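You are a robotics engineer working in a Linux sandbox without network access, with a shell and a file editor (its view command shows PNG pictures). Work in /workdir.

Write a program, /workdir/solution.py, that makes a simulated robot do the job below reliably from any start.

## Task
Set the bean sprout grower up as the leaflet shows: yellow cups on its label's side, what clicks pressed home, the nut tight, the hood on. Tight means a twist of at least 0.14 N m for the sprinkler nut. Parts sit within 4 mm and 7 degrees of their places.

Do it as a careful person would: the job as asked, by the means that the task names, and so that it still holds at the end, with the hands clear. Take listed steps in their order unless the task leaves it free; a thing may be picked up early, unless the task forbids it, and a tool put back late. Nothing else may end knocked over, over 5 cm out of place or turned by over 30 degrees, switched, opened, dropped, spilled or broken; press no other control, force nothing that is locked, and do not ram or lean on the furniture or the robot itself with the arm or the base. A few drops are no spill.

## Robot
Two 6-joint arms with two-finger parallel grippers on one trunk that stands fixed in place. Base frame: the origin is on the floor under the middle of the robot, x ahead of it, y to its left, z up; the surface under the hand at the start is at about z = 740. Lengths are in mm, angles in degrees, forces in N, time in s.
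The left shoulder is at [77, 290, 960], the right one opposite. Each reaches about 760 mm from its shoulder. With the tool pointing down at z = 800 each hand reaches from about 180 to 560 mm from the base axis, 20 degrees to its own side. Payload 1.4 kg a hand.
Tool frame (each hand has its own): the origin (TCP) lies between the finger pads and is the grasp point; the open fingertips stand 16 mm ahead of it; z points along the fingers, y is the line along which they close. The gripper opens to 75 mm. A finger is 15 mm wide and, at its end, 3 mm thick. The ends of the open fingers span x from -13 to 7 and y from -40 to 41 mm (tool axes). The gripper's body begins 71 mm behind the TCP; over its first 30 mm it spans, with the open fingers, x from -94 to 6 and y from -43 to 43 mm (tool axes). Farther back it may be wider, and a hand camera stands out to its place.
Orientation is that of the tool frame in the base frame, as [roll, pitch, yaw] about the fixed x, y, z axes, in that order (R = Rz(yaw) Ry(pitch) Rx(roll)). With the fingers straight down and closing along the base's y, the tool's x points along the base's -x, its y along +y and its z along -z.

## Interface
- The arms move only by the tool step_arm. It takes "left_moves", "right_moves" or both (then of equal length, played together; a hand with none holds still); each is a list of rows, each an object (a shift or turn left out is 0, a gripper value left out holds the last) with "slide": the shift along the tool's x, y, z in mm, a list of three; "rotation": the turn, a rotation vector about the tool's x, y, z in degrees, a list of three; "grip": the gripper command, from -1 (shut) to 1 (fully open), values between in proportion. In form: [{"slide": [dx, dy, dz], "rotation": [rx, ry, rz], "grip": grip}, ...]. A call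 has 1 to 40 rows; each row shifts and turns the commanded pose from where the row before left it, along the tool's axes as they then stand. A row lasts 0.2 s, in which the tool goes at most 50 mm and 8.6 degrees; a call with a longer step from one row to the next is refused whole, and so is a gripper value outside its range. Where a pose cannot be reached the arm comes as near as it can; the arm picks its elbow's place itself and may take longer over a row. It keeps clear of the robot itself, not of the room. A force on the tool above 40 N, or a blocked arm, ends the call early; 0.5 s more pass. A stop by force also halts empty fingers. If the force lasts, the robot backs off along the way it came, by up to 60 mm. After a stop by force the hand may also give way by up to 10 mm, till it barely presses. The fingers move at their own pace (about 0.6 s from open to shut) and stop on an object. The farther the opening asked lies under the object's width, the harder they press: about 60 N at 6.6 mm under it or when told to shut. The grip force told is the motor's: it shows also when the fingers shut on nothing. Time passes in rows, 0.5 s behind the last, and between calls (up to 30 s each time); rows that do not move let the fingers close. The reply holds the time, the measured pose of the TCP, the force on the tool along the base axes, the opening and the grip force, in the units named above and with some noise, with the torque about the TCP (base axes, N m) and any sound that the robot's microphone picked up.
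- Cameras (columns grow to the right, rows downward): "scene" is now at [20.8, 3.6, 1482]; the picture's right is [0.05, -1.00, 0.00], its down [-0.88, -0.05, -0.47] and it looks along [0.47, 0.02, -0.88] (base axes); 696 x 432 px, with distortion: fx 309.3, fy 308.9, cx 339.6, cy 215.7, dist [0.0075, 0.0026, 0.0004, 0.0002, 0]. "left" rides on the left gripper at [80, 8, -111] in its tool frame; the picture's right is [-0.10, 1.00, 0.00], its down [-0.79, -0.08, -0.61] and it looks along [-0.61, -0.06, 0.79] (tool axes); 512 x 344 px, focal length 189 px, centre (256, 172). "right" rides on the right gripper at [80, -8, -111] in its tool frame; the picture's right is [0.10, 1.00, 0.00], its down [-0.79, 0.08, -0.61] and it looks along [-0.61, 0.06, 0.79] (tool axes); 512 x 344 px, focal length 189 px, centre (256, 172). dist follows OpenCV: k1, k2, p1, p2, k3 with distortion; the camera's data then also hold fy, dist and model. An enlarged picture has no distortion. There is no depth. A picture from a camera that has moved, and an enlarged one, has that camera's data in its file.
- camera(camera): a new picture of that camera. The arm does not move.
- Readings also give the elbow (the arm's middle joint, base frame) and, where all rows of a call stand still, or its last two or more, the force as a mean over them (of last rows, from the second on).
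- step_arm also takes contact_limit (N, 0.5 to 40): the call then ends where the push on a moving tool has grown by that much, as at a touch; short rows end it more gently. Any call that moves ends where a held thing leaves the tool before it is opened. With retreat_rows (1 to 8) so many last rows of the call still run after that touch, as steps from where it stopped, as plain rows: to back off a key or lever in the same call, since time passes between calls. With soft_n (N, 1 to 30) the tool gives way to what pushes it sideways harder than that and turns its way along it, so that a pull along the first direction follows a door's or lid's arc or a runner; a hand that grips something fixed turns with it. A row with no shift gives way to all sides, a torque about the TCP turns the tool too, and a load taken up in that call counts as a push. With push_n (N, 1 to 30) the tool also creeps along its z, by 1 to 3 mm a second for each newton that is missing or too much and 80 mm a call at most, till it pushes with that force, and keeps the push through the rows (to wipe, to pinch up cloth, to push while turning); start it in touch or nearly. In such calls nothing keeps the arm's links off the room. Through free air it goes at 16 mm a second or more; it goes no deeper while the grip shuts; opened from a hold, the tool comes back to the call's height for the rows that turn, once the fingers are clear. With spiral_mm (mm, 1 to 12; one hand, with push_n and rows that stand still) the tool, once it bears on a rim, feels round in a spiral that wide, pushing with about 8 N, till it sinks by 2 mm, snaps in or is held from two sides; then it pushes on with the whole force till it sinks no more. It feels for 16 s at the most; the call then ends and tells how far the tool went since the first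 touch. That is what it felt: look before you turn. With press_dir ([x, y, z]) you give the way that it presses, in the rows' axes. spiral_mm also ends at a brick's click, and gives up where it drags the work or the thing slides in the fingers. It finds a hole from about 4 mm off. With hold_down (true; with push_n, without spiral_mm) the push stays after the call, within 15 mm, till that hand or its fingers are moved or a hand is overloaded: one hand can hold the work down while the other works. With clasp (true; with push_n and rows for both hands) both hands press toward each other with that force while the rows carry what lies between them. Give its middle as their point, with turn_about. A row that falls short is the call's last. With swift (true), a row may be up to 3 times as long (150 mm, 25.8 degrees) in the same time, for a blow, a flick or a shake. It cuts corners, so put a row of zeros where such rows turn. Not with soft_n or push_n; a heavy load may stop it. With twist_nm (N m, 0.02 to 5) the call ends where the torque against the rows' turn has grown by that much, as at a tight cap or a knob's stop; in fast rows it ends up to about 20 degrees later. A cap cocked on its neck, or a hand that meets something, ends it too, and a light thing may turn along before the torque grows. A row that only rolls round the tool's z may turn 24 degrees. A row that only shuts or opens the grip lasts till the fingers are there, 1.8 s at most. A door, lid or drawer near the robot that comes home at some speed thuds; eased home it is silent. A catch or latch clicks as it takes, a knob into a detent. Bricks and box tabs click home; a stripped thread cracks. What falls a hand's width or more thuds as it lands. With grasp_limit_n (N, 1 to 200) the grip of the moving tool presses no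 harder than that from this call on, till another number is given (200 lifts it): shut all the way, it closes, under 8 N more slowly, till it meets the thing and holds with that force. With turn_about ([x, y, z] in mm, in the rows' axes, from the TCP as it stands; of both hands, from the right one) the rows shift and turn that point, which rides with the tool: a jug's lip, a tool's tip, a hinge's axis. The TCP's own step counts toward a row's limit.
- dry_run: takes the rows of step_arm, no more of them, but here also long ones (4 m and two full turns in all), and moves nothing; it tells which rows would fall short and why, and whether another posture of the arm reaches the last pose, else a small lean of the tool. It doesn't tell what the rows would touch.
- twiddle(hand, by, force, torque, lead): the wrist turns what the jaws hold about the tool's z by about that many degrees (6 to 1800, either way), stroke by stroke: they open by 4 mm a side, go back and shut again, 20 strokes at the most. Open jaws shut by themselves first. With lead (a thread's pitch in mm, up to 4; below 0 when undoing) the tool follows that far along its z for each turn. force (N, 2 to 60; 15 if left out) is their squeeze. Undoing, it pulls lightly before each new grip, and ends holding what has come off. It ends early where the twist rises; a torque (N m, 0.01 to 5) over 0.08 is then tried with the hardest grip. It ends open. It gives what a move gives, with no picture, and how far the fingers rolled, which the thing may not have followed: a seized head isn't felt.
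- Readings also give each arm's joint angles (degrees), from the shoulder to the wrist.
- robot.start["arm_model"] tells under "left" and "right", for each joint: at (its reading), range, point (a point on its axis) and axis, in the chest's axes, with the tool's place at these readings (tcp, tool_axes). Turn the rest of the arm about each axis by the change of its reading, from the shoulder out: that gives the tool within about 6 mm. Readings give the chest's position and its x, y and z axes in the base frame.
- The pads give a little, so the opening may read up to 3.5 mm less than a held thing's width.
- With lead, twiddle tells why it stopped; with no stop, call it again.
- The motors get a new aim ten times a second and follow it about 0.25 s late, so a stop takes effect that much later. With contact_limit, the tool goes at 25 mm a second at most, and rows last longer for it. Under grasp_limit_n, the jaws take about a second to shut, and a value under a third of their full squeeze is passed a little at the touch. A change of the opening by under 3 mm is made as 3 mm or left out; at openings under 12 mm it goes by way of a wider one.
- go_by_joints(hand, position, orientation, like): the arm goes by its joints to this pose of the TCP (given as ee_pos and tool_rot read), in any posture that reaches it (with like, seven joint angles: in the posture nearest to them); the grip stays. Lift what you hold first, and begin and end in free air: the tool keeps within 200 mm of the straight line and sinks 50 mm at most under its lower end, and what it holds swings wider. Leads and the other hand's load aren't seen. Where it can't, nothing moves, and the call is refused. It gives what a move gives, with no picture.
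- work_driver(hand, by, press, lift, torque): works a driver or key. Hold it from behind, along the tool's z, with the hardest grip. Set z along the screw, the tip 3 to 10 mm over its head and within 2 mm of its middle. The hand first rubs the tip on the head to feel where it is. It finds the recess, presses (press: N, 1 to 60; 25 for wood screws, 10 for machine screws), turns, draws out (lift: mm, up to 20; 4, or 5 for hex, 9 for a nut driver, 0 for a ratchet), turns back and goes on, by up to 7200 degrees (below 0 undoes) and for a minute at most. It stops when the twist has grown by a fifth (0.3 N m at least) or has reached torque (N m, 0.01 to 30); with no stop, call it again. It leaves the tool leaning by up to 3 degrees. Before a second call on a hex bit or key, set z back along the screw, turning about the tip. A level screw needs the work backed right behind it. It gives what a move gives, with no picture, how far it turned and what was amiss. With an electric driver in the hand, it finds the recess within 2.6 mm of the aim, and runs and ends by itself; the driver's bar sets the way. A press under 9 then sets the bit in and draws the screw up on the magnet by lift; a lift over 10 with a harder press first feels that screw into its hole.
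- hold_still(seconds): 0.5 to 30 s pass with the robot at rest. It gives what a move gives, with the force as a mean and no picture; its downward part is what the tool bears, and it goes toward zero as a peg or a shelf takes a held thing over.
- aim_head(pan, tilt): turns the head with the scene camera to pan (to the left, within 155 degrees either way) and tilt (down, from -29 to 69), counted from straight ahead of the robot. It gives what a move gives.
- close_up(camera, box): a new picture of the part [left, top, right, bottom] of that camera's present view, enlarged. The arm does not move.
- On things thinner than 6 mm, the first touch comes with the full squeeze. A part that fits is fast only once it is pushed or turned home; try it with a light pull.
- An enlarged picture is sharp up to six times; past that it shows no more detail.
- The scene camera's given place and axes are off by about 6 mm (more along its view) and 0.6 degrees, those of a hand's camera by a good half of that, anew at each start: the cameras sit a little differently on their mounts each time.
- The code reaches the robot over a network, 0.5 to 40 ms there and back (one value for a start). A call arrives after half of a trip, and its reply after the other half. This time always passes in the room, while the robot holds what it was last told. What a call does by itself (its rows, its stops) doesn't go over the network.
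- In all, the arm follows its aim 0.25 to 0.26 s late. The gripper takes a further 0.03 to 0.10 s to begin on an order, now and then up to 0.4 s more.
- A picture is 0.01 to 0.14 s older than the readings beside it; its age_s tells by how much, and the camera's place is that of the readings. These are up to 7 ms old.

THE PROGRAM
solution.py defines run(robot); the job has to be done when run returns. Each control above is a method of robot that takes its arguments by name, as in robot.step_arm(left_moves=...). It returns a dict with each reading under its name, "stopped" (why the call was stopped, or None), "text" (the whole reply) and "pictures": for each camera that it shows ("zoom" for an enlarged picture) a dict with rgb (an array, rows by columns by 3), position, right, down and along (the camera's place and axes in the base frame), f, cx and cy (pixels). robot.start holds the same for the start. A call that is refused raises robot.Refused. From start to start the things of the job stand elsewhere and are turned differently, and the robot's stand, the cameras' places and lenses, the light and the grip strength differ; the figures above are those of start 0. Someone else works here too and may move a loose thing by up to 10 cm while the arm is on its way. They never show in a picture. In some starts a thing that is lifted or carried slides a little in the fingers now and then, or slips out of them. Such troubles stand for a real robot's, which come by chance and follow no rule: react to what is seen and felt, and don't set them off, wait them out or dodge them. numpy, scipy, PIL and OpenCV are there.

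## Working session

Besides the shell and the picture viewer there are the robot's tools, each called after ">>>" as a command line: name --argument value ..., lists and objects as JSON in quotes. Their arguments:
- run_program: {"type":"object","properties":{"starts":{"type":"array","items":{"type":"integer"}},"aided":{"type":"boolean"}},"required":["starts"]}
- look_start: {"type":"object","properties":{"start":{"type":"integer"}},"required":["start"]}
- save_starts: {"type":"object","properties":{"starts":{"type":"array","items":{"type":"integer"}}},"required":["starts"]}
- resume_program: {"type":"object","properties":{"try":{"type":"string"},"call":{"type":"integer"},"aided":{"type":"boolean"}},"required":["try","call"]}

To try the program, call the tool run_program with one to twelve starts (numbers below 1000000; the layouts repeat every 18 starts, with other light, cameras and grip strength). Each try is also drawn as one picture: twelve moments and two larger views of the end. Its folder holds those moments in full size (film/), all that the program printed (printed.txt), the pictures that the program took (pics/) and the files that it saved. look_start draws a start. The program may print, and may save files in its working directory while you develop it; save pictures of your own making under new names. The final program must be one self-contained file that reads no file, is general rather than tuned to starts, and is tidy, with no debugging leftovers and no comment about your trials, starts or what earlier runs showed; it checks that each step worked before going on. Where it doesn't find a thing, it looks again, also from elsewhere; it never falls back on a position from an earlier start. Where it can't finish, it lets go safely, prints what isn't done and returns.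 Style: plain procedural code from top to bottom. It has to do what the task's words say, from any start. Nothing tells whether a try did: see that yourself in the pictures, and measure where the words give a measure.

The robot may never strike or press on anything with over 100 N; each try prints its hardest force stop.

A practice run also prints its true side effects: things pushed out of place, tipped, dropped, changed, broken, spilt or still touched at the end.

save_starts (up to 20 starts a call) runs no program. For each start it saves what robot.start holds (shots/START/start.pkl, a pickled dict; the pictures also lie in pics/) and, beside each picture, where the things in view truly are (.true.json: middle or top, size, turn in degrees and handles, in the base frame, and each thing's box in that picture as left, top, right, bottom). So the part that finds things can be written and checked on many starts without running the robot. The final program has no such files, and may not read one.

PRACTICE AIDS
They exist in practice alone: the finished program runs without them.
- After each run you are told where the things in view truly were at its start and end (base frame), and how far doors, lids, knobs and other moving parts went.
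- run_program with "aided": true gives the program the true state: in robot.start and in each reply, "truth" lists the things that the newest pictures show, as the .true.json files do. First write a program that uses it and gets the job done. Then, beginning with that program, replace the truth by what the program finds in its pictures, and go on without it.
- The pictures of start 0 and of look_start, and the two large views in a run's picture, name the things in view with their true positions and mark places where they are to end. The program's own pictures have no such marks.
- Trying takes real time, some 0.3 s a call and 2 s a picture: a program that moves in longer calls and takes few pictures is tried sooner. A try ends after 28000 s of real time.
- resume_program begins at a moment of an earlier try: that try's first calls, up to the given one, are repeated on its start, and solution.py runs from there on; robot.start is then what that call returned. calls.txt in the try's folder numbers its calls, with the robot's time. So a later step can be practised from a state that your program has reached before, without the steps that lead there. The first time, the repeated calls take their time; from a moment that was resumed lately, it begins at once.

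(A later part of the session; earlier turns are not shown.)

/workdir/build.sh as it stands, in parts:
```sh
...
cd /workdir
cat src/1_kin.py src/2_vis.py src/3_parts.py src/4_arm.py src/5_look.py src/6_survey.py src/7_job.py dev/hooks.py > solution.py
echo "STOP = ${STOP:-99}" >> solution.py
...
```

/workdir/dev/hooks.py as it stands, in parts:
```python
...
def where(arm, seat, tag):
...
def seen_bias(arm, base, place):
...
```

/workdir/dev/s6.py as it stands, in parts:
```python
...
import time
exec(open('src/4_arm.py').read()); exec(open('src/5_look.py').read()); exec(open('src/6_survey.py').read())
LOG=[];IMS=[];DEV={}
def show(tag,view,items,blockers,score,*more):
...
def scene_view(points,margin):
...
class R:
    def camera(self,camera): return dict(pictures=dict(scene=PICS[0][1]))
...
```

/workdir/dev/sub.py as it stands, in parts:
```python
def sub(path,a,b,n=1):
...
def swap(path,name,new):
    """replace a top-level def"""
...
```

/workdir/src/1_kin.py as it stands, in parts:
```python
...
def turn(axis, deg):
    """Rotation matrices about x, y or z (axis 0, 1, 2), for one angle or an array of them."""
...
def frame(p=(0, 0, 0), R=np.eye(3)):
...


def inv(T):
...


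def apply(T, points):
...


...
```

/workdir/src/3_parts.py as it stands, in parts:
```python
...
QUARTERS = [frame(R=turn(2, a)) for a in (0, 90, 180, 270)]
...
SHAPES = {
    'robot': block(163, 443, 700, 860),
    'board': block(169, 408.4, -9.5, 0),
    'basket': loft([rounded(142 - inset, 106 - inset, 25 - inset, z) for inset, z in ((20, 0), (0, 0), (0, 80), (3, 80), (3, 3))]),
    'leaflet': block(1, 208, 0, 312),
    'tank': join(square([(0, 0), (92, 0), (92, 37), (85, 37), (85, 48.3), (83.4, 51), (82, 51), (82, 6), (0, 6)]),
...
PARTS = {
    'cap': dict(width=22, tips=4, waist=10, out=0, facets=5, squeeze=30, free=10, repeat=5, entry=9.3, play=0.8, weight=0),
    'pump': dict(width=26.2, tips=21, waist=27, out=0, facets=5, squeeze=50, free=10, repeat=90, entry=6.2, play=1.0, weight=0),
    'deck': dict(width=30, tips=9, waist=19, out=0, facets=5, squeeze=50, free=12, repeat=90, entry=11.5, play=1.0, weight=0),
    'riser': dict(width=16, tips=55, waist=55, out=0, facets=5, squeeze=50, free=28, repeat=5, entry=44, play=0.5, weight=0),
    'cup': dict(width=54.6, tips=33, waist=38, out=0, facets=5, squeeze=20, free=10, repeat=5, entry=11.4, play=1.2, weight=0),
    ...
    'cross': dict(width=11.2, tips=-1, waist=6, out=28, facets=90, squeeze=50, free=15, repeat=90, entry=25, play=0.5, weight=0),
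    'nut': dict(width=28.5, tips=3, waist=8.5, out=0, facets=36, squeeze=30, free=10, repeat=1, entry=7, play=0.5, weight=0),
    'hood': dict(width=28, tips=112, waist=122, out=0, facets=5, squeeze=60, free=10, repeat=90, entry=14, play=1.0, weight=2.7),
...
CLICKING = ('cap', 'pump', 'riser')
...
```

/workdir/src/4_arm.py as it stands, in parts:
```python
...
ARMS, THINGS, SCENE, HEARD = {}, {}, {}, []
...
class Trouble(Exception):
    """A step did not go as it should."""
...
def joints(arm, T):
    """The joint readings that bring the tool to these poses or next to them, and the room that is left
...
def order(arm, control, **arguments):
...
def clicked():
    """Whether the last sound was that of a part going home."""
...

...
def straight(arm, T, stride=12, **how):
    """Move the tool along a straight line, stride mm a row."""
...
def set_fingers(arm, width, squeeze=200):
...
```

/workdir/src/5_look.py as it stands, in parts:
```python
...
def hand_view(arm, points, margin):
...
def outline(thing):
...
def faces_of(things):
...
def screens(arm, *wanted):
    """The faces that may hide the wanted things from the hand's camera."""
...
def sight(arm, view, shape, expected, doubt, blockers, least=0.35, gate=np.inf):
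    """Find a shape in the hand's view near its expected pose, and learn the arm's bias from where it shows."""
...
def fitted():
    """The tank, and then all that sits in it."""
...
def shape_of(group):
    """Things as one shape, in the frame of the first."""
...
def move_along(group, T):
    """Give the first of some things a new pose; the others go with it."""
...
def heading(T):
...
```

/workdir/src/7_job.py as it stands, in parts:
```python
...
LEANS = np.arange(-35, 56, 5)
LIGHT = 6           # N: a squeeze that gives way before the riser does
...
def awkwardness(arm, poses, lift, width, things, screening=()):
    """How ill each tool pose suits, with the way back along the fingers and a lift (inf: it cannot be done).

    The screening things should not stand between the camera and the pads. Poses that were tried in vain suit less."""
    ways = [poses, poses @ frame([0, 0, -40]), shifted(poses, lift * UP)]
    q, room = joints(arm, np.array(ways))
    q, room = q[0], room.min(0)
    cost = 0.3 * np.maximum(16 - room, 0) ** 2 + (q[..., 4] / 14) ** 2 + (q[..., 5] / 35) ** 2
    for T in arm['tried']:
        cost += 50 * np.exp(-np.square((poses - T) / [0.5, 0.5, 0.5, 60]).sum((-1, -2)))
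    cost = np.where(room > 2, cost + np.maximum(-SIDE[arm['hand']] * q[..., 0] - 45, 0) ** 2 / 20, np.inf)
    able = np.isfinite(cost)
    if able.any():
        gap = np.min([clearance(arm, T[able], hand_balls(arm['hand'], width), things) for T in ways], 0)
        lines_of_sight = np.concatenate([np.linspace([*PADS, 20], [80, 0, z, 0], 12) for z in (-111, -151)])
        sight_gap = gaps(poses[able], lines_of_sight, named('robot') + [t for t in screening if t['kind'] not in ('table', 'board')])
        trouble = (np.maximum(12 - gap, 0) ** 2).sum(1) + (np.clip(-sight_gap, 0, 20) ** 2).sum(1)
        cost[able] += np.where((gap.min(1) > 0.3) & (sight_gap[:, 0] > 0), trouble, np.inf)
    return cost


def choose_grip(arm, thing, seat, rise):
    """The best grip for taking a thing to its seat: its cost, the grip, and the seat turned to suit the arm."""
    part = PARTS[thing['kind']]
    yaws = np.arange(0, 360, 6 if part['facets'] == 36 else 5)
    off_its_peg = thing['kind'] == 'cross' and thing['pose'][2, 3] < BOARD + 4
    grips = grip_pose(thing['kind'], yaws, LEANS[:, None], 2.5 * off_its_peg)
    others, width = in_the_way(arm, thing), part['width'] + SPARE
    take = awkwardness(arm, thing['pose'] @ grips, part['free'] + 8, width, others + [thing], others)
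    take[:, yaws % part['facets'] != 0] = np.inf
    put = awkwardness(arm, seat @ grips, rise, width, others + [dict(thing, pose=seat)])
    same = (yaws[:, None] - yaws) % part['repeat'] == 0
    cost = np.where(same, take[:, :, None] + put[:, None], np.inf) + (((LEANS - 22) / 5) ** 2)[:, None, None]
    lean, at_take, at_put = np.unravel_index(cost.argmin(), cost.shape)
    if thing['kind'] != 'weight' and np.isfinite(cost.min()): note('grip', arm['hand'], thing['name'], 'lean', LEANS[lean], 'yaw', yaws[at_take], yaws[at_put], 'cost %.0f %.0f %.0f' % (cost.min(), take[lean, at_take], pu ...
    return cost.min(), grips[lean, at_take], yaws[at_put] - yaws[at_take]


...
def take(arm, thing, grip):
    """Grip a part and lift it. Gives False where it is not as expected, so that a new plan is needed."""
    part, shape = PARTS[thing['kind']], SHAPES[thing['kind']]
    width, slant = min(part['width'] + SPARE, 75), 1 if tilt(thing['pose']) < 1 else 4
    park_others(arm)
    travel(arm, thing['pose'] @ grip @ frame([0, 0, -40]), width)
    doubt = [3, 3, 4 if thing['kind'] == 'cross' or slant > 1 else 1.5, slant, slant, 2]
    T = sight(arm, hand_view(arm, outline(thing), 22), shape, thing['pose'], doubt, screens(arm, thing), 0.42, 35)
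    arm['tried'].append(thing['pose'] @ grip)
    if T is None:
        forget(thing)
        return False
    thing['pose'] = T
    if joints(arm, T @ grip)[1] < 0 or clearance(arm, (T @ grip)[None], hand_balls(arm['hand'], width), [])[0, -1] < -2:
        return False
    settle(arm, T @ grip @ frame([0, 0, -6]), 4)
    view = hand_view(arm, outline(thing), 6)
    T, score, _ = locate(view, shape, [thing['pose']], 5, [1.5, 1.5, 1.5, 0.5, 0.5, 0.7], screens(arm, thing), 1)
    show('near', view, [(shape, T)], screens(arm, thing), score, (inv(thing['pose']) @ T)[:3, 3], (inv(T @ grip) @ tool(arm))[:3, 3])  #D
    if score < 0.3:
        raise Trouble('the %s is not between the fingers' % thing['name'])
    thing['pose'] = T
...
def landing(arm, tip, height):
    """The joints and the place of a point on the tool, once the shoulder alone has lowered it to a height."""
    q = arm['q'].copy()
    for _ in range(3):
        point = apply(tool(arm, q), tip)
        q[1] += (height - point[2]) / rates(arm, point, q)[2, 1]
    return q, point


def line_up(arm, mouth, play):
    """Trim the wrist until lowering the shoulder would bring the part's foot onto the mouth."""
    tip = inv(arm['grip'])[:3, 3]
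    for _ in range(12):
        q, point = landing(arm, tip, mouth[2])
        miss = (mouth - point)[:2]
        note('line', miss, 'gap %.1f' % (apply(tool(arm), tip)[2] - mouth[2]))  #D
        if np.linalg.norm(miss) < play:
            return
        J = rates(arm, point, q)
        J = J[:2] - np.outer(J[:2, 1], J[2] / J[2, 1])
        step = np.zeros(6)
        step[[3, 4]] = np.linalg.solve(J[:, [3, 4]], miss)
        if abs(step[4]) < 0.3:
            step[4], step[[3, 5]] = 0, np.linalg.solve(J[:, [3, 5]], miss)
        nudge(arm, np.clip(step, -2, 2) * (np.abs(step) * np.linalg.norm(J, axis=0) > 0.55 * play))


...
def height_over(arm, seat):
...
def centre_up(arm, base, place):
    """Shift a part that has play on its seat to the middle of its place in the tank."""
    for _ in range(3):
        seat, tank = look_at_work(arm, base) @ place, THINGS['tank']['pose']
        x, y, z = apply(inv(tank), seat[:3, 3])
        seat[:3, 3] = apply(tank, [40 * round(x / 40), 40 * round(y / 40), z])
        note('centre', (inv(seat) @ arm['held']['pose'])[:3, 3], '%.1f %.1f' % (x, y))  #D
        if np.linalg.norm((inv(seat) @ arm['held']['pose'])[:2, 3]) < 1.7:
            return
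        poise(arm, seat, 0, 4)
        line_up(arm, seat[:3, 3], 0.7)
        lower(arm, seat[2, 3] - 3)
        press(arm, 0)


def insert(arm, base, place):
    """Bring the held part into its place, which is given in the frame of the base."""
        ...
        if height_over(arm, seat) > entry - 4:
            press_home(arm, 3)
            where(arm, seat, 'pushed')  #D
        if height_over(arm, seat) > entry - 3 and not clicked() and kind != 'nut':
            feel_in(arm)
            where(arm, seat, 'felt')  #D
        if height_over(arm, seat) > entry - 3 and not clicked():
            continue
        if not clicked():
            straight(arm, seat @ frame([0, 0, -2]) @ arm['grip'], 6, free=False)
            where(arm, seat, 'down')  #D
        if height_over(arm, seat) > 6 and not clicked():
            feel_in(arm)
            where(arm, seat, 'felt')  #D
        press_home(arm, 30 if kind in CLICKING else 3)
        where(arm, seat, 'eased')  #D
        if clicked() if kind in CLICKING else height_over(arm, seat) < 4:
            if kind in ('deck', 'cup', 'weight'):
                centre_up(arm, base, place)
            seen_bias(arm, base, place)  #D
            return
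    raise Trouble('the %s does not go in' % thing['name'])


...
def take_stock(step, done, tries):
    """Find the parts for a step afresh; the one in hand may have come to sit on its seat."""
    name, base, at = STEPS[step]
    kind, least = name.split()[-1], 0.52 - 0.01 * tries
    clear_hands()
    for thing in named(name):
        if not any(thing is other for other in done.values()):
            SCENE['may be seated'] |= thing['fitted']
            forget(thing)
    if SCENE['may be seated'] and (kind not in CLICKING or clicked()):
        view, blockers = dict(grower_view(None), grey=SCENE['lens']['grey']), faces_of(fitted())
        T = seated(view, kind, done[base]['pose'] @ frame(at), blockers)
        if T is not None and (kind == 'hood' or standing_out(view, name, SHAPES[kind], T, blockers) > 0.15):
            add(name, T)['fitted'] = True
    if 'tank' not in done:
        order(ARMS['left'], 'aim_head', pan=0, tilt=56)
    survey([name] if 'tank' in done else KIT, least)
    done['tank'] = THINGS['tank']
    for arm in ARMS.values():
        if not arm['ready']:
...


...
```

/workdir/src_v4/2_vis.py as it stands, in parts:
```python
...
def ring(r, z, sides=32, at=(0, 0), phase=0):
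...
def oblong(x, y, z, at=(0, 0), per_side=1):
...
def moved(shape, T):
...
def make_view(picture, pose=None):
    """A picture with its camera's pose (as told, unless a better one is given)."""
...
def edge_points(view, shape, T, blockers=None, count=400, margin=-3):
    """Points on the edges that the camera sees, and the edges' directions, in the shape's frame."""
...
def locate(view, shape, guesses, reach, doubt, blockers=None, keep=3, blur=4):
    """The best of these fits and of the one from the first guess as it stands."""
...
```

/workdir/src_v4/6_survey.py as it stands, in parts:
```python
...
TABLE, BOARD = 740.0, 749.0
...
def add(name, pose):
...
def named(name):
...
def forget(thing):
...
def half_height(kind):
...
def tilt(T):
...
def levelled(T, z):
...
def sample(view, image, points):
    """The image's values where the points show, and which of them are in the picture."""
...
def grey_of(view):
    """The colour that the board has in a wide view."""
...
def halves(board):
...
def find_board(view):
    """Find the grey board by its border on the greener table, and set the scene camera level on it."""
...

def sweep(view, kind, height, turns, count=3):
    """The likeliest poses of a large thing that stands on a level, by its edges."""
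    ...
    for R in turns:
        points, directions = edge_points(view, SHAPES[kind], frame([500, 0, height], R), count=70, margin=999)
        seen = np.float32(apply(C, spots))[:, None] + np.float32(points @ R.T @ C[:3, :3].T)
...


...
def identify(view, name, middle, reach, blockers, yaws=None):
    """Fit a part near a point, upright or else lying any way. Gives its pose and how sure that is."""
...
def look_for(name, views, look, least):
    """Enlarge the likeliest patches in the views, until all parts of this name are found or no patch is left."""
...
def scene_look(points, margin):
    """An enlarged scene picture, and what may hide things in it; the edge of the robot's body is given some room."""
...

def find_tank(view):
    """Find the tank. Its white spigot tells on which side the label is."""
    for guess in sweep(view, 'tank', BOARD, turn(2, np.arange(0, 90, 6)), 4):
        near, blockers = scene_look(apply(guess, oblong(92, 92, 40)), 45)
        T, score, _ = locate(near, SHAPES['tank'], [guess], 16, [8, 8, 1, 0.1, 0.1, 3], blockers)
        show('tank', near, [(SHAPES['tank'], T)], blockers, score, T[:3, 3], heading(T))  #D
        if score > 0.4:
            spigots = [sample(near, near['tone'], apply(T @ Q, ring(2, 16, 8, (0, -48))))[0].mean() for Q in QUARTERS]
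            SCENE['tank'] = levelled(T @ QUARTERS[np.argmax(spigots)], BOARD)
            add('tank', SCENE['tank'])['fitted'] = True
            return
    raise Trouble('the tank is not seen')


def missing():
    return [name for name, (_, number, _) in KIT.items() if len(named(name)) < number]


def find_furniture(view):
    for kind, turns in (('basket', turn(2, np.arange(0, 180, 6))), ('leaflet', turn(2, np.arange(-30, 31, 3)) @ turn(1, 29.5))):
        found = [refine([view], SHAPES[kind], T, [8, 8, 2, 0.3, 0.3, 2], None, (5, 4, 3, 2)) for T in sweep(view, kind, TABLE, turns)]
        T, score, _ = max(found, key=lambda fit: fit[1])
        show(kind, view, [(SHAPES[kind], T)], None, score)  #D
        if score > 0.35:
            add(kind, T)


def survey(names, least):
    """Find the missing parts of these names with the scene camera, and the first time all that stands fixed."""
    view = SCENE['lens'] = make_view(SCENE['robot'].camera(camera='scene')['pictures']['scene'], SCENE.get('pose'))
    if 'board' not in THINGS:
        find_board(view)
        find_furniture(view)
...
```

```bash
cd /workdir; grep -h scenetank runs/040_*/trace.txt | awk '{print $5}' | sort -n | awk '{a[NR]=$1} END{print a[1],a[int(NR*.05)],a[int(NR*.5)],a[NR]}'; for s in 20 21; do echo "--- $s"; cat runs/040_start$s/printed.txt | head -20; grep -E "=====|TROUBLE|search|stock|weight [0-9]|move |plan|heard" runs/040_start$s/trace.txt | sed -E 's/ +/ /g' | awk '/far left weight/{on=1} on' | cut -c1-170 | head -60; done
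```

```text
0.43 0.44 0.50 0.68
--- 20
near right weight: no hand can take the weight
dev time limit
[362 692s] ===== far left weight
[391 738s] ===== far right weight
[420 784s] ===== near left weight
[449 832s] ===== near right weight
[449 832s] move left weight inf None None
[449 832s] move right weight inf None None
[449 832s] TROUBLE no hand can take the weight
[449 832s] ===== near right weight
[458 843s] v214 weight 0.42 [183.17 100.47 776.85] tilt 157 depth -15.1 raw 0.93 sup 0.89 col 0.80
[459 843s] v215 weight 0.01 [ 273.26 -217.19 758.13] tilt 24 depth -4.0 raw 0.03 sup 0.03 col 0.06
[460 843s] v216 weight 0.03 [389.06 141.52 813.03] tilt 152 depth -25.1 raw 0.08 sup 0.05 col 0.13
[461 843s] v217 weight 0.09 [578.46 815.49 763.86] tilt 124 depth -9.8 raw 0.30 sup 0.28 col 0.09
[462 843s] v218 weight 0.29 [387.24 398.38 779.97] tilt 152 depth -15.3 raw 0.29 sup 0.22 col 0.38
[463 843s] v219 weight 0.02 [ 610.1 -171.45 760.96] tilt 114 depth 3.7 raw 0.40 sup 0.11 col 0.04
[464 843s] v220 weight 0.00 [ 293.89 -166.1 749.94] tilt 0 depth 8.2 raw 0.03 sup 0.02 col -0.04
[465 843s] v221 weight 0.00 [ 506.76 -289.55 750.23] tilt 0 depth -26.2 raw 0.13 sup 0.11 col -0.05
[466 843s] v222 weight 0.23 [332.46 6.18 806.65] tilt 14 depth -18.0 raw 0.23 sup 0.16 col 0.36
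[467 843s] v223 weight 0.00 [654.2 290.76 741.07] tilt 0 depth -1.7 raw 0.06 sup 0.05 col -0.10
[468 843s] v224 weight 0.00 [ 558.19 -286.26 741.14] tilt 0 depth 0.4 raw 0.13 sup 0.08 col -0.07
[470 843s] search ['weight'] right [ 270. -110. 950.] 172.1497490088689 130.65 601.4399999999999
[473 911s] v227 weight 0.00 [701.41 270.19 740.88] tilt 0 depth 10.5 raw 0.12 sup 0.06 col -0.08
[474 911s] v228 weight 0.11 [338.82 103.36 800.19] tilt 41 depth -8.0 raw 0.19 sup 0.13 col 0.16
[475 911s] v229 weight 0.06 [387.27 332.53 756.49] tilt 19 depth -8.5 raw 0.08 sup 0.06 col 0.24
[476 911s] v230 weight 0.08 [ 832.38 -789.58 745.79] tilt 14 depth 2.8 raw 0.38 sup 0.30 col 0.06
[477 911s] v231 weight 0.34 [ 628.34 -775.44 771.57] tilt 160 depth -4.2 raw 0.34 sup 0.25 col 0.45
[478 911s] v232 weight 0.05 [ 805.66 -652.27 740.9 ] tilt 0 depth 12.7 raw 0.33 sup 0.32 col 0.05
[479 911s] v233 weight 0.00 [398.03 373.98 749.76] tilt 0 depth 7.9 raw 0.15 sup 0.06 col -0.08
[480 911s] v234 weight 0.16 [916.71 517.23 749.07] tilt 23 depth 5.4 raw 0.59 sup 0.29 col 0.10
[481 911s] v235 weight 0.00 [961.21 590.84 740.83] tilt 0 depth 21.0 raw 0.22 sup 0.20 col 0.03 IMPLAUSIBLE 0.02
[482 911s] v236 weight 0.00 [ 166.3 -254.39 761.38] tilt 82 depth -4.0 raw 0.30 sup 0.11 col 0.05 IMPLAUSIBLE 0.02
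[483 911s] v237 weight 0.07 [ 386.97 -306.57 769.84] tilt 116 depth -1.0 raw 0.23 sup 0.17 col 0.15
[483 911s] search ['weight'] left [350. 110. 950.] 96.73634165437196 85.73039999999999 473.4029999999999
[487 961s] v238 weight 0.77 [192.52 105.73 748.48] tilt 20 depth 0.0 raw 0.77 sup 0.71 col 0.51
[487 961s] stock missing [] tank [425, 44, 775] 0; deck [424, 45, 804] 0; green cup [466, 84, 809] 0; green cup' [466, 4, 809] 0; yellow cup' [385, 84, 810] 0; riser [425
[487 961s] move left weight 63 (np.int64(-45), -10, np.int64(-35), 12, np.float64(41.27515157735)) [240.06 515.75 776.1 ]
[487 961s] move right weight 71 (np.int64(-50), -10, np.int64(-40), 9, np.float64(39.01908578945437)) [ 271.16 -454.51 773.21]
[502 990s] v242 weight 0.81 [238.01 509.29 740.92] tilt 0 depth 0.0 raw 0.81 sup 0.79 col 0.80
[502 990s] ===== near right weight
[526 1028s] ===== cross
[565 1111s] ===== nut
[837 1613s] ===== hood
--- 21
drain cap: the cap is not where it was
far left cup: the left arm was stopped: stopped in row 8 (left hand): the held thing left the tool; the commanded pose is now the measured one
far left cup: the green cup is not where it was
far left cup: the green cup is not where it was
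far left cup: the green cup is not where it was
far right cup: the green cup is not where it was
dev time limit
[727 1627s] ===== far left weight
```

```bash
cd /workdir; grep -E "=====|TROUBLE|search|stock| cup [0-9]|move |plan|heard|sight|REPLY" runs/040_start21/trace.txt | sed -E 's/ +/ /g' | awk '/far left cup/{on=1} /near left cup/{on=0} on' | grep -v -E " cup 0\.[012]" | cut -c1-190 | head -120
```

```text
[336 769s] ===== far left cup
[338 776s] v192 sight 0.81 [-3.82 2.4 -0.37] [0.44 1.02 2.85] [4.56 4.05 2.44 1.08 1.1 2.06]
[346 788s] REPLY step_arm stopped in row 8 (left hand): the held thing left the tool; the commanded pose is now the measured one []
[347 789s] TROUBLE the left arm was stopped: stopped in row 8 (left hand): the held thing left the tool; the commanded pose is now the measured one
[347 789s] ===== far left cup
[356 794s] v198 cup 0.78 [ 246.78 -241.7 749.02] tilt 0 depth -7.2 raw 0.78 sup 0.77 col 0.99
[357 794s] v199 cup 0.76 [406.81 385.83 748.71] tilt 0 depth 11.5 raw 0.76 sup 0.69 col 1.00
[358 794s] v200 cup 0.81 [ 246.71 -151.51 749.34] tilt 0 depth -6.7 raw 0.81 sup 0.75 col 1.00
[359 794s] v201 cup 0.80 [293.84 504.41 739.76] tilt 0 depth -8.4 raw 0.80 sup 0.76 col 0.94
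[372 794s] search ['weight'] right [ 270. -220. 950.] -159.15122043210903 235.64 966.3199999999999
[375 860s] stock missing [] tank [421, 9, 774] 0; deck [422, 9, 804] 0; riser [422, 9, 828] 0; pump [422, 9, 770] 0; cap [421, -39, 766] 0; hood [422, -214, 813] 0; green cup [247, -242, 777
[378 872s] v216 sight 0.36 [ 1.81 -12.84 12. ] [ 2.83 4.19 -0.97] [4.42 3.93 2.46 1.1 1.14 2.09]
[380 872s] v217 cup 0.36 [432.19 364.78 748.74] tilt 0 depth -5.0 raw 0.36 sup 0.33 col 0.71
[380 872s] TROUBLE the green cup is not where it was
[380 872s] ===== far left cup
[388 882s] v219 cup 0.78 [ 246.79 -241.72 748.97] tilt 0 depth -7.2 raw 0.78 sup 0.76 col 0.99
[389 882s] v220 cup 0.74 [407.56 385.09 748.85] tilt 0 depth 11.5 raw 0.74 sup 0.67 col 0.99
[390 882s] v221 cup 0.80 [ 246.73 -151.5 749.32] tilt 0 depth -6.7 raw 0.80 sup 0.74 col 1.00
[391 882s] v222 cup 0.81 [293.85 504.43 739.74] tilt 0 depth -8.4 raw 0.81 sup 0.76 col 0.94
[404 882s] search ['weight'] left [270. 550. 950.] -130.0146624374362 206.7 849.2299999999999
[415 953s] search ['weight'] right [ 270. -220. 950.] -159.15122043210903 155.64000000000001 646.664
[419 984s] stock missing [] tank [421, 9, 774] 0; deck [422, 9, 804] 0; riser [422, 9, 828] 0; pump [422, 9, 770] 0; cap [421, -39, 766] 0; hood [422, -214, 813] 0; green cup [247, -242, 776
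[422 996s] v246 sight 0.40 [ -1.66 -14.41 14.92] [ 1.46 5.47 -1.26] [4.42 3.93 2.46 1.1 1.14 2.09]
[424 996s] v247 cup 0.30 [430.58 378.19 751.65] tilt 6 depth -1.0 raw 0.30 sup 0.27 col 0.79
[424 996s] TROUBLE the green cup is not where it was
[424 996s] ===== far left cup
[432 1006s] v249 cup 0.78 [ 246.81 -241.74 748.92] tilt 0 depth -7.2 raw 0.78 sup 0.77 col 0.99
[433 1006s] v250 cup 0.74 [411.21 383.37 748.87] tilt 0 depth 11.5 raw 0.74 sup 0.68 col 1.00
[434 1006s] v251 cup 0.80 [ 246.91 -151.63 748.73] tilt 0 depth -6.1 raw 0.80 sup 0.75 col 1.00
[435 1006s] v252 cup 0.81 [293.85 504.43 739.74] tilt 0 depth -8.4 raw 0.81 sup 0.76 col 0.94
[448 1006s] search ['weight'] left [270. 550. 950.] -80.01466243743619 206.47 929.2299999999999
[451 1078s] search ['weight'] right [ 270. -220. 950.] -159.15122043210903 155.64000000000001 726.8894
[455 1089s] stock missing [] tank [421, 9, 774] 0; deck [422, 9, 804] 0; riser [422, 9, 828] 0; pump [422, 9, 770] 0; cap [421, -39, 766] 0; hood [422, -214, 813] 0; green cup [247, -242, 77
[458 1101s] v268 sight 0.20 [ 2.54 -15.91 14.23] [0.89 0.39 1.06] [4.42 3.93 2.47 1.1 1.14 2.09]
[460 1101s] v269 cup 0.35 [423.91 373.34 755.85] tilt 15 depth 0.5 raw 0.35 sup 0.33 col 1.00
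[460 1101s] TROUBLE the green cup is not where it was
[460 1101s] ===== far left cup
[468 1111s] v271 cup 0.71 [440.32 371.87 779.09] tilt 93 depth -8.8 raw 0.71 sup 0.72 col 0.94
[469 1111s] v272 cup 0.78 [ 246.8 -241.72 748.96] tilt 0 depth -7.2 raw 0.78 sup 0.76 col 0.97
[470 1111s] v273 cup 0.80 [ 246.73 -151.49 749.35] tilt 0 depth -6.7 raw 0.80 sup 0.77 col 1.00
[471 1111s] v274 cup 0.80 [293.83 504.38 739.8 ] tilt 0 depth -8.4 raw 0.80 sup 0.76 col 0.94
[485 1111s] search ['weight'] left [270. 550. 950.] -130.0146624374362 244.06 889.2299999999999
[494 1184s] search ['weight'] right [ 270. -220. 950.] -159.15122043210903 155.64000000000001 650.0512
[498 1210s] stock missing [] tank [421, 9, 774] 0; deck [422, 9, 804] 0; riser [422, 9, 828] 0; pump [422, 9, 770] 0; cap [421, -39, 766] 0; hood [422, -214, 813] 0; green cup [468, 372, 778
[500 1219s] v297 sight 0.81 [-1.66 -2.81 -1.47] [-0.46 1.29 -1.22] [4.29 3.7 3.01 1.08 1.17 2.06]
[513 1238s] v301 sight 0.62 [0. 1.1 1.71] [0.43 0.33 0.7 ] [3.42 3.22 2.94 0.55 0.56 0.77]
[515 1241s] v302 sight 0.63 [-0.19 -0.19 1.17] [0.23 0.37 0.55] [2.61 2.54 2.36 0.47 0.48 0.73]
[522 1250s] v305 sight 0.65 [-0.44 -1.57 0.39] [-0.55 0.37 -0.12] [2.52 2.47 2.33 0.46 0.47 0.71]
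[531 1263s] v308 sight 0.67 [ 0.2 0.18 -0.18] [ 0.04 -0.18 -0.14] [2.53 2.48 2.32 0.46 0.47 0.71]
[536 1268s] v311 sight 0.63 [ 0.4 -0.64 0.47] [ 0.01 -0.15 -0.07] [2.69 2.62 2.35 0.46 0.48 0.71]
[536 1268s] ===== far right cup
[536 1268s] move left green cup 165 (np.int64(80), 20, np.int64(60), 9, np.float64(121.35539500681747)) [445.85 240.64 797.46]
[536 1268s] move right green cup inf None None
[539 1282s] v313 sight 0.58 [-1.58 -2.23 3.91] [-0.48 -0.99 -0.11] [3.99 3.86 4.99 4.04 4.04 2.07]
[553 1302s] TROUBLE the green cup is not where it was
[553 1302s] ===== far right cup
[561 1319s] v319 cup 0.77 [453.57 242.49 749.21] tilt 0 depth -8.2 raw 0.77 sup 0.68 col 0.96
[562 1319s] v320 cup 0.81 [ 246.75 -151.5 749.27] tilt 0 depth -6.7 raw 0.81 sup 0.76 col 1.00
[563 1319s] v321 cup 0.80 [293.83 504.39 739.8 ] tilt 0 depth -8.4 raw 0.80 sup 0.76 col 0.94
[576 1319s] search ['weight'] left [270. 440. 950.] 163.69636930548728 187.96999999999997 932.3199999999999
[589 1384s] search ['weight'] right [ 270. -220. 950.] -159.15122043210903 153.0 748.1093999999999
[593 1420s] stock missing [] tank [421, 8, 775] 0; deck [421, 8, 804] 0; riser [421, 8, 829] 0; pump [422, 8, 771] 0; cap [421, -40, 766] 0; green cup' [463, 47, 809] 0; hood [422, -214, 813
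[596 1430s] v347 sight 0.74 [-1.92 -3.49 -2.75] [-0.03 0.72 -6.4 ] [4.72 4.02 2.89 1.13 1.19 2.11]
[606 1445s] v351 sight 0.53 [ 2.67 -3.84 1.48] [-1.16 -0.35 0.41] [3.54 3.33 2.68 0.59 0.59 0.88]
[608 1448s] v352 sight 0.55 [ 0.4 -0.23 2.18] [ 0.1 -0.05 0.27] [2.6 2.55 2.29 0.48 0.49 0.75]
[615 1457s] v355 sight 0.57 [-2.44 -1.45 0.04] [-0.1 0.4 -0.11] [2.54 2.5 2.26 0.47 0.48 0.72]
[622 1466s] v358 sight 0.58 [-0.97 -0.37 0.88] [0.17 0.19 0.13] [2.55 2.5 2.25 0.46 0.48 0.71]
[627 1471s] v361 sight 0.59 [ 1.05 -0.49 0.54] [0.22 0.08 0.5 ] [2.73 2.67 2.27 0.46 0.48 0.71]
```

View /workdir/runs/040_start21/film.png

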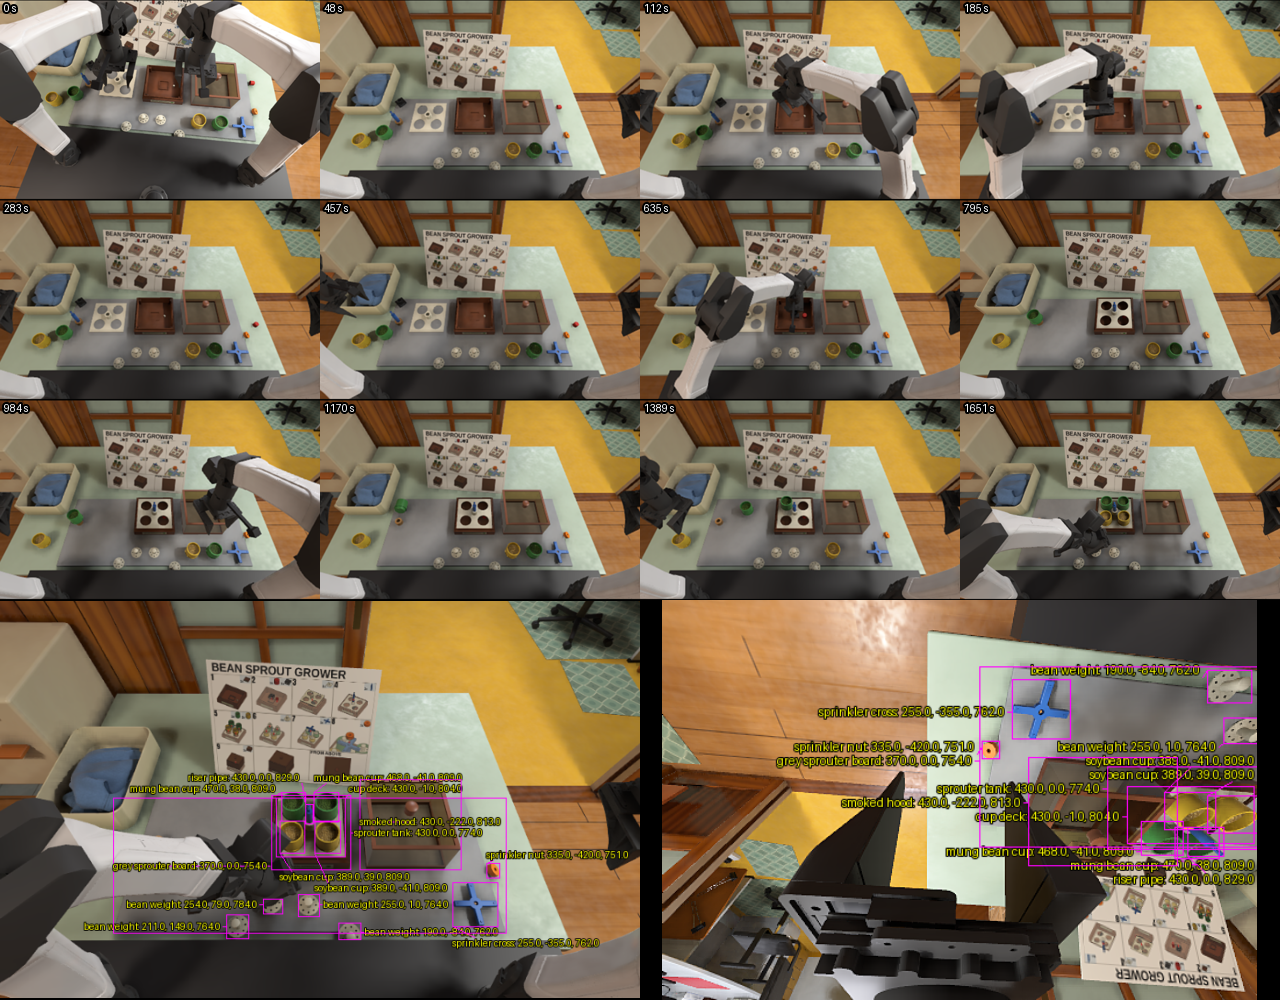

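```bash
cd /workdir; cat > /tmp/e.py <<'E'
import sys; sys.path.insert(0,'dev')
from sub import *
P='src/3_parts.py'; J='src/7_job.py'; A='src/4_arm.py'; S='src/6_survey.py'
# ---- tank
sub(S,'''def sweep(view, kind, height, turns, count=3):''','''def sweep(view, shape, height, turns, count=3):''')
sub(S,"edge_points(view, SHAPES[kind], frame([500, 0, height], R)","edge_points(view, shape, frame([500, 0, height], R)")
sub(S,"for T in sweep(view, kind, TABLE, turns)]","for T in sweep(view, SHAPES[kind], TABLE, turns)]")
swap(S,'find_tank','''
def find_tank(view):
    """Find the empty tank. Its white spigot tells on which side the label is."""
    for guess in sweep(view, SHAPES['tank'], BOARD, turn(2, np.arange(0, 90, 6)), 4):
        near, blockers = scene_look(apply(guess, oblong(92, 92, 40)), 45)
        T, score, _ = locate(near, SHAPES['tank'], [guess], 16, [8, 8, 1, 0.1, 0.1, 3], blockers)
        show('tank', near, [(SHAPES['tank'], T)], blockers, score, T[:3, 3], heading(T))  #D
        if score > 0.4:
            spigots = [sample(near, near['tone'], apply(T @ Q, ring(2, 16, 8, (0, -48))))[0].mean() for Q in QUARTERS]
            SCENE['tank'] = levelled(T @ QUARTERS[np.argmax(spigots)], BOARD)
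            add('tank', SCENE['tank'])['fitted'] = True
            return
    raise Trouble('the tank is not seen')


def follow_tank(view):
    """Find the tank again with all that is in it: it stands loose and may have been moved."""
    shape, blockers = shape_of(fitted()), faces_of([t for t in THINGS.values() if not t['fitted']])
    best, best_score = None, 0.25
    for guess in [SCENE['tank'], *sweep(view, shape, BOARD, turn(2, heading(SCENE['tank']) + np.arange(-42, 43, 6)))]:
        near = scene_view(apply(guess, np.vstack([oblong(92, 92, 0), oblong(92, 92, 100)])), 30)
        T, score, _ = locate(near, shape, [guess], 16, [8, 8, 1, 0.1, 0.1, 3], blockers)
        show('retank', near, [(shape, T)], blockers, score, (inv(SCENE['tank']) @ T)[:3, 3], heading(T) - heading(SCENE['tank']))  #D
        if score > best_score:
            best, best_score = levelled(T, BOARD), score + 0.05
        if score > 0.42:
            break
    if best is None:
        raise Trouble('the tank is not seen')
    SCENE['tank'] = best
    move_along(fitted(), best)
''')
swap(S,'survey','''
def look_around():
    """Take a new scene picture and find the tank in it; the first time also all that stands fixed."""
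    view = SCENE['lens'] = make_view(SCENE['robot'].camera(camera='scene')['pictures']['scene'], SCENE.get('pose'))
    if 'board' not in THINGS:
        find_board(view)
        find_furniture(view)
    view['grey'] = grey_of(view)
    if 'tank' in THINGS:
        follow_tank(view)
    else:
        find_tank(view)


def survey(names, least):
    """Find the missing parts of these names with the scene camera."""
    view = SCENE['lens']
    for name in [name for name in missing() if name in names and name in ('hood', 'deck')]:
        for guess in sweep(view, SHAPES[name], BOARD, turn(2, np.arange(0, 90, 6))):
            middle = apply(guess, [0, 0, half_height(name)])
            near, blockers = scene_look(middle[None], 150)
            T, score = identify(dict(near, grey=view['grey']), name, middle, 16, blockers, [heading(guess)])
            if score > least:
                add(name, T)
                break
    views = [dict(half, grey=view['grey']) for half in halves(THINGS['board']['pose'])]
    for name in names:
        look_for(name, views, scene_look, least)
    for name, stand in (('riser', 'holder'), ('cross', 'peg')):
        for thing in named(name):
            if stand not in THINGS and tilt(thing['pose']) < 6 and thing['pose'][2, 3] < BOARD + 14:
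                add(stand, levelled(thing['pose'], BOARD))
''')
sub(J,'''    if SCENE['may be seated'] and (kind not in CLICKING or clicked()):''','''    if 'tank' not in done:
        order(ARMS['left'], 'aim_head', pan=0, tilt=56)
    look_around()
    if SCENE['may be seated'] and (kind not in CLICKING or clicked()):''')
sub(J,'''    if 'tank' not in done:
        order(ARMS['left'], 'aim_head', pan=0, tilt=56)
    survey(''','''    survey(''')
# ---- reach
sub(J,"    cost = 0.3 * np.maximum(16 - room, 0) ** 2 + (q","    cost = 0.3 * np.maximum(16 - room, 0) ** 2 + 80 * np.maximum(2 - room, 0) + (q")
sub(J,"cost = np.where(room > 2, cost +","cost = np.where(room > -3, cost +")
sub(J,"    same = (yaws[:, None] - yaws)","    take[LEANS > max(45, LEANS[(put < put.min() + 150).any(1).argmax()] + 5)] = np.inf      # better to move the part nearer first\n    same = (yaws[:, None] - yaws)")
sub(J,"if joints(arm, T @ grip)[1] < 0 or","if joints(arm, T @ grip)[1] < -4 or")
sub(J,'''    if T is None:
        forget(thing)
        return False
    thing['pose'] = T
''','''    if T is None:       # it may have been moved, or stand on something
        thing['pose'] = sight(arm, hand_view(arm, outline(thing), 50), shape, thing['pose'], [14, 14, 14, 4, 4, 14], screens(arm, thing), 0.6, 12)
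        if thing['pose'] is None:
            forget(thing)
        return False
    thing['pose'] = T
''')
# ---- light squeeze
sub(P,"facets=36, squeeze=30","facets=36, squeeze=9")
sub(J,'''        if not clicked():
            straight(arm, seat @ frame([0, 0, -2])''','''        if kind in ('cup', 'cross'):
            set_fingers(arm, 0, LIGHT)
        if not clicked():
            straight(arm, seat @ frame([0, 0, -2])''')
sub(J,"        if height_over(arm, seat) > 6 and not clicked():\n","        if height_over(arm, seat) > 6 and not clicked() and kind not in ('cup', 'cross', 'nut'):\n")
sub(J,'''            seen_bias(arm, base, place)  #D
            return
''','''            seen_bias(arm, base, place)  #D
            return
        set_fingers(arm, 0, PARTS[kind]['squeeze'])
''')
sub(J,"def line_up(arm, mouth, play):","def line_up(arm, mouth, play, tries=12):")
sub(J,"    for _ in range(12):\n        q, point = landing","    for _ in range(tries):\n        q, point = landing")
sub(J,'''    for _ in range(3):
        seat, tank = look_at_work''','''    for _ in range(2):
        seat, tank = look_at_work''')
sub(J,"[:2, 3]) < 1.7:","[:2, 3]) < (1.7 if base['kind'] == 'tank' else 2.4):")
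sub(J,"line_up(arm, seat[:3, 3], 0.7)","line_up(arm, seat[:3, 3], 0.8, 4)")
E
python3 /tmp/e.py; grep -n "survey(" dev/s6.py; (python3 dev/plan.py v 16 6 2>&1 | grep -v -E "grip .* (cup|cap|deck|riser|nut|hood) " | cut -c1-400) & (python3 dev/plan.py p1 v 17 10 2>&1 | grep -v -E "grip .* (cup|cap|deck|riser|cross|nut|hood) " | cut -c1-400); wait; grep -h -E "\] (lowered|pushed|felt|down|eased) |=====" runs/040_start{22,26,31}/trace.txt | awk '/=====/{s=$NF} /cup|weight|cross|nut/{k=1} {print s": "$0}' | grep -E "^(cup|weight|cross|nut)" | grep -v ===== | sed -E 's/ +/ /g' | cut -c1-110 | head -70
```

```text
28:    survey(KIT,0.52)
     move left pump 246 (np.int64(55), 0, np.int64(55), 12, np.float64(245.59802055061292)) [352.3 533.9 773.9]
     move right pump inf None None
     grip left pump lean 25 yaw 90 0 cost 210 105 104
     grip right cross lean -30 yaw 0 270 cost 258 53 97
16 RESTAGE pump->[360. 540.] t0; stroke left lean 35 len 123 q3min 46
     grip left pump lean 40 yaw 165 345 cost 240 115 112
     grip right cross lean 45 yaw 90 0 cost 432 313 97
6 cross cost 432; stroke left lean 50 len 96 q3min 48
     move left pump 177 (np.int64(50), 0, np.int64(50), 12, np.float64(177.2045822133871)) [352.8 534.3 774.7]
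     move right pump inf None None
     grip left pump lean 25 yaw 0 0 cost 209 105 104
17 RESTAGE pump->[360. 540.] t0; stroke left lean 35 len 123 q3min 48
     grip left pump lean 30 yaw 270 0 cost 213 105 105
10 stroke left lean 40 len 111 q3min 48
cup: [196 334s] lowered [-0.84 1. 5.77] [-1.05 0.45 -0.48] F [-2.5, 0.4, 2.0] w 52.2
cup: [197 335s] down [0.34 0.3 0.72] [-0.57 -0.22 0.1 ] F [4.7, -2.0, 1.6] w 52.2
cup: [199 338s] eased [-0.22 1.41 0.62] [-0.64 -0.14 0.2 ] F [0.3, -0.3, 1.2] w 52.2
cup: [221 376s] lowered [0.91 0.54 4.34] [ 0.15 -0.46 -0.72] F [-0.8, -0.1, 0.3] w 53.4
cup: [222 377s] down [ 0.67 -0.41 -0.6 ] [-0.12 -0.14 -0. ] F [4.6, -2.4, 1.0] w 53.4
cup: [224 380s] eased [ 0.67 0.56 -1.09] [-0.13 0.08 -0.12] F [2.7, -2.0, 2.8] w 53.4
cup: [246 415s] lowered [-2.16 0.6 3.03] [-0.76 0.12 -1.4 ] F [-0.5, -0.4, 0.2] w 52.8
cup: [247 416s] down [-0.9 0.77 -0.33] [-0.03 -0.13 0.1 ] F [-0.1, -0.3, 3.8] w 52.8
cup: [249 419s] eased [-2.18 1.94 0.06] [-0.03 -0.13 0.3 ] F [-0.9, 0.7, 1.4] w 52.8
cup: [277 464s] lowered [ 0.47 -0.74 1.99] [-0.16 -0.22 0.37] F [-0.8, 0.4, 0.2] w 53.1
cup: [278 465s] down [-0.03 -0.2 -0.76] [-0.14 -0. 0.23] F [-1.4, -1.1, 4.6] w 53.1
cup: [280 468s] eased [ 0.47 -0.11 -0.36] [-0.14 -0. 0.23] F [-0.4, 0.8, 1.6] w 53.1
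weight: [314 530s] lowered [-1.46 2.5 6.4 ] [ 0.91 -0.1 -0.95] F [-1.4, 0.7, 1.1] w 16.6
weight: [315 531s] down [0.03 0.08 1.6 ] [-0.16 -0.11 -0.1 ] F [-1.1, 0.0, 4.5] w 16.6
weight: [317 534s] eased [ 0.28 -0.25 2.13] [-0.28 -0.29 -0.16] F [-0.5, -0.2, 2.2] w 16.6
weight: [338 566s] lowered [-1.46 2.28 7.6 ] [ 1.29 0.84 -0.37] F [-1.1, -0.1, 1.5] w 16.6
weight: [339 568s] down [-1.4 -0.89 2.83] [-0.27 0.11 0.19] F [3.7, -1.2, 3.1] w 16.6
weight: [341 570s] eased [-0.13 -0.2 2.63] [-0.31 0.19 0.25] F [2.8, -1.1, 1.7] w 16.6
weight: [361 602s] lowered [-0.14 2.46 6.46] [ 1.04 -0.27 1.15] F [-1.4, 0.3, 1.1] w 16.6
weight: [362 604s] down [-0.53 -1.81 1.72] [ 0.15 -0.03 -0.07] F [0.3, -0.3, 6.5] w 16.6
weight: [364 606s] eased [-0.91 -2.25 2.23] [ 0.05 -0.03 -0.07] F [-1.2, 0.2, 1.8] w 16.6
weight: [392 652s] lowered [-0.09 -0.83 13.96] [-1.54 -2.37 -6.2 ] F [-0.7, 0.2, 0.6] w 16.6
weight: [394 655s] pushed [ 2.23 0.38 10.33] [-1.03 -3. -6.12] F [3.2, -2.7, 0.2] w 16.6
weight: [395 657s] down [0.93 0.15 3.48] [ 0.53 -0. 0.26] F [1.0, -1.6, 1.3] w 16.6
weight: [397 659s] eased [ 1.13 -0.33 4.08] [0.45 0.06 0.16] F [2.1, -2.2, 0.3] w 16.6
weight: [403 667s] lowered [-0.36 -1.12 13.95] [ 0.22 0.28 -2.42] F [-1.3, 1.7, 0.5] w 16.6
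weight: [405 670s] pushed [ 0.94 0.4 11.62] [ 0.84 -0.38 -2.32] F [2.1, -1.5, -0.4] w 16.6
weight: [406 672s] down [-0.06 2.4 6.55] [1.31 0.27 0.05] F [-2.4, 3.3, -0.5] w 16.6
weight: [408 690s] felt [-2.82 5.47 3.4 ] [0.4 4.5 1.04] F [2.2, -2.8, 0.1] w 16.6
weight: [410 693s] eased [-3.42 4.44 3.47] [0.2 4.41 1.08] F [0.2, 0.4, -1.9] w 16.6
cross: [435 731s] lowered [-0.34 0.09 23.3 ] [ 0.96 -0.45 -0.43] F [-0.7, 0.0, 1.8] w 10.6
cross: [437 734s] pushed [-0.17 -0.24 23.17] [ 0.85 -0.38 -0.39] F [0.0, 0.2, -1.1] w 10.6
cross: [439 754s] felt [-1.84 -2.33 -1.89] [-2.76 -0.02 -0.5 ] F [-0.1, -0.3, 2.5] w 10.6
cross: [440 755s] down [ 0.45 -0.71 -0.73] [-0.86 0.02 0.24] F [-3.2, 1.7, 0.0] w 10.6
cross: [442 758s] eased [-0.52 -0.71 -2.03] [-0.86 0.02 0.14] F [-1.3, -0.8, 0.8] w 10.6
nut: [466 798s] lowered [ 0.52 -0.42 7.93] [ 0.49 0.5 -0.97] F [-3.0, -2.6, 1.7] w 28.8
nut: [468 801s] pushed [ 1. -1.12 8.76] [ 0.4 0.4 -1.02] F [-1.8, -1.5, 1.3] w 28.8
nut: [472 806s] lowered [ 1. -0.63 6.68] [-0.17 0.5 -0.02] F [-1.0, -1.9, 1.4] w 28.8
nut: [474 808s] pushed [-0.14 -1.93 0.9 ] [-0.22 1.21 -0.18] F [-1.0, -1.5, -0.5] w 29.1
nut: [475 809s] down [-0.2 -0.84 1.08] [ 0. 0.5 -0.1] F [5.1, 3.5, 2.6] w 29.1
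nut: [477 812s] eased [-0.33 -3.08 0.61] [-0.25 0.51 -0.28] F [-1.7, -0.8, -0.5] w 29.1
cup: [200 344s] lowered [0.15 0.84 6.22] [-0.15 1.56 0.94] F [-2.8, 1.9, 0.7] w 53.2
cup: [201 345s] down [ 0.04 0.67 -0.31] [-0.11 0.44 0.09] F [5.5, -3.8, 1.7] w 53.2
cup: [203 348s] eased [ 0.03 0.72 -0.5 ] [-0.28 0.29 0.15] F [-0.9, 0.3, 1.5] w 53.2
cup: [231 393s] lowered [ 0.32 -0.89 6.6 ] [ 0.34 1.12 -1.2 ] F [-3.0, -0.4, 0.7] w 52.1
cup: [232 394s] down [ 0.05 -0.08 0.65] [ 0.25 0.26 -0.07] F [5.1, 3.6, 1.5] w 52.1
cup: [234 396s] eased [ 0.61 -1.91 0.23] [ 0.28 0.36 -0.27] F [-1.4, -1.4, 0.3] w 52.1
cup: [257 436s] lowered [-1.19 0.36 4.49] [-0.82 0.8 -1.51] F [-1.7, 0.5, 1.4] w 52.5
cup: [258 437s] down [-0.02 0.39 -0.08] [-0.24 0.05 -0.04] F [2.3, -2.6, 1.9] w 52.5
cup: [260 440s] eased [-1.18 1.35 0.01] [-0.31 0.12 0.05] F [-0.7, 0.2, -0.8] w 52.5
cup: [284 483s] lowered [ 1.57 -2.03 3.44] [-0.59 -0.39 0.59] F [-1.8, -1.3, 0.0] w 52.8
cup: [285 484s] down [-0.44 1.08 -1.66] [ 0. 0.07 -0.01] F [-0.4, 0.3, 0.9] w 52.8
cup: [287 486s] eased [-0.87 0.84 -1.68] [-0.08 0.13 -0.01] F [-1.5, 0.0, -0.5] w 52.8
weight: [314 528s] lowered [-0.87 -1.97 4.27] [-1.69 1.59 -1.38] F [-3.9, -2.1, -0.1] w 16.4
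weight: [315 530s] down [0.03 2.28 2.72] [0.31 0. 0.02] F [3.1, 2.8, 1.3] w 16.4
weight: [317 532s] eased [1.3 1.96 2.22] [ 0.31 -0. -0.18] F [-2.6, -2.4, 0.4] w 16.4
weight: [344 580s] lowered [-1.22 2.28 7.18] [1.04 1.04 0.11] F [-0.1, 1.5, 0.0] w 16.4
weight: [345 581s] down [-0.13 0.78 1.92] [0.27 0.13 0.22] F [3.5, -2.9, 3.8] w 16.4
weight: [347 584s] eased [0.46 1.19 1.82] [0.14 0.16 0.28] F [-0.5, -0.2, 2.0] w 16.4
weight: [369 626s] lowered [ 1.9 -2.78 3.74] [-1.78 -0.1 -0.7 ] F [-2.2, -1.8, 0.0] w 16.8
weight: [370 627s] down [-1.91 1.7 1.52] [0.28 0.37 0.18] F [0.1, -0.8, 3.0] w 16.8
weight: [372 630s] eased [-1.11 2.59 2.02] [0.27 0.55 0.01] F [-0.5, 1.0, 1.0] w 16.8
weight: [396 668s] lowered [ 1.43 -1.47 6.14] [-0.98 0.04 -1.2 ] F [-1.7, 0.7, 0.3] w 16.4
weight: [397 670s] down [-2.11 0.42 1.22] [0.19 0.15 0.32] F [0.3, -0.2, 2.6] w 16.4
weight: [399 672s] eased [-1.45 1.25 1.54] [0.23 0.1 0.05] F [-1.1, -0.7, -0.4] w 16.4
cross: [430 724s] lowered [-1.25 -0.63 24.09] [ 3.37 -1.41 0.54] F [-5.4, -3.0, 2.7] w 10.8
cross: [432 727s] pushed [-1.66 -1.01 24.71] [ 3.48 -1.49 0.57] F [-1.6, -0.9, 0.0] w 10.8
cross: [434 737s] felt [-0.92 -3.1 -0.33] [ 1.57 -3.45 0.66] F [0.4, 0.8, 1.4] w 10.8
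cross: [435 738s] down [ 1.01 -1.12 -0.81] [-0.55 -0.74 -0.19] F [-4.1, -3.4, 0.5] w 10.8
cross: [437 741s] eased [-0.21 -2.17 -0.45] [-0.65 -0.92 -0.31] F [2.6, 2.3, 2.9] w 10.8
```

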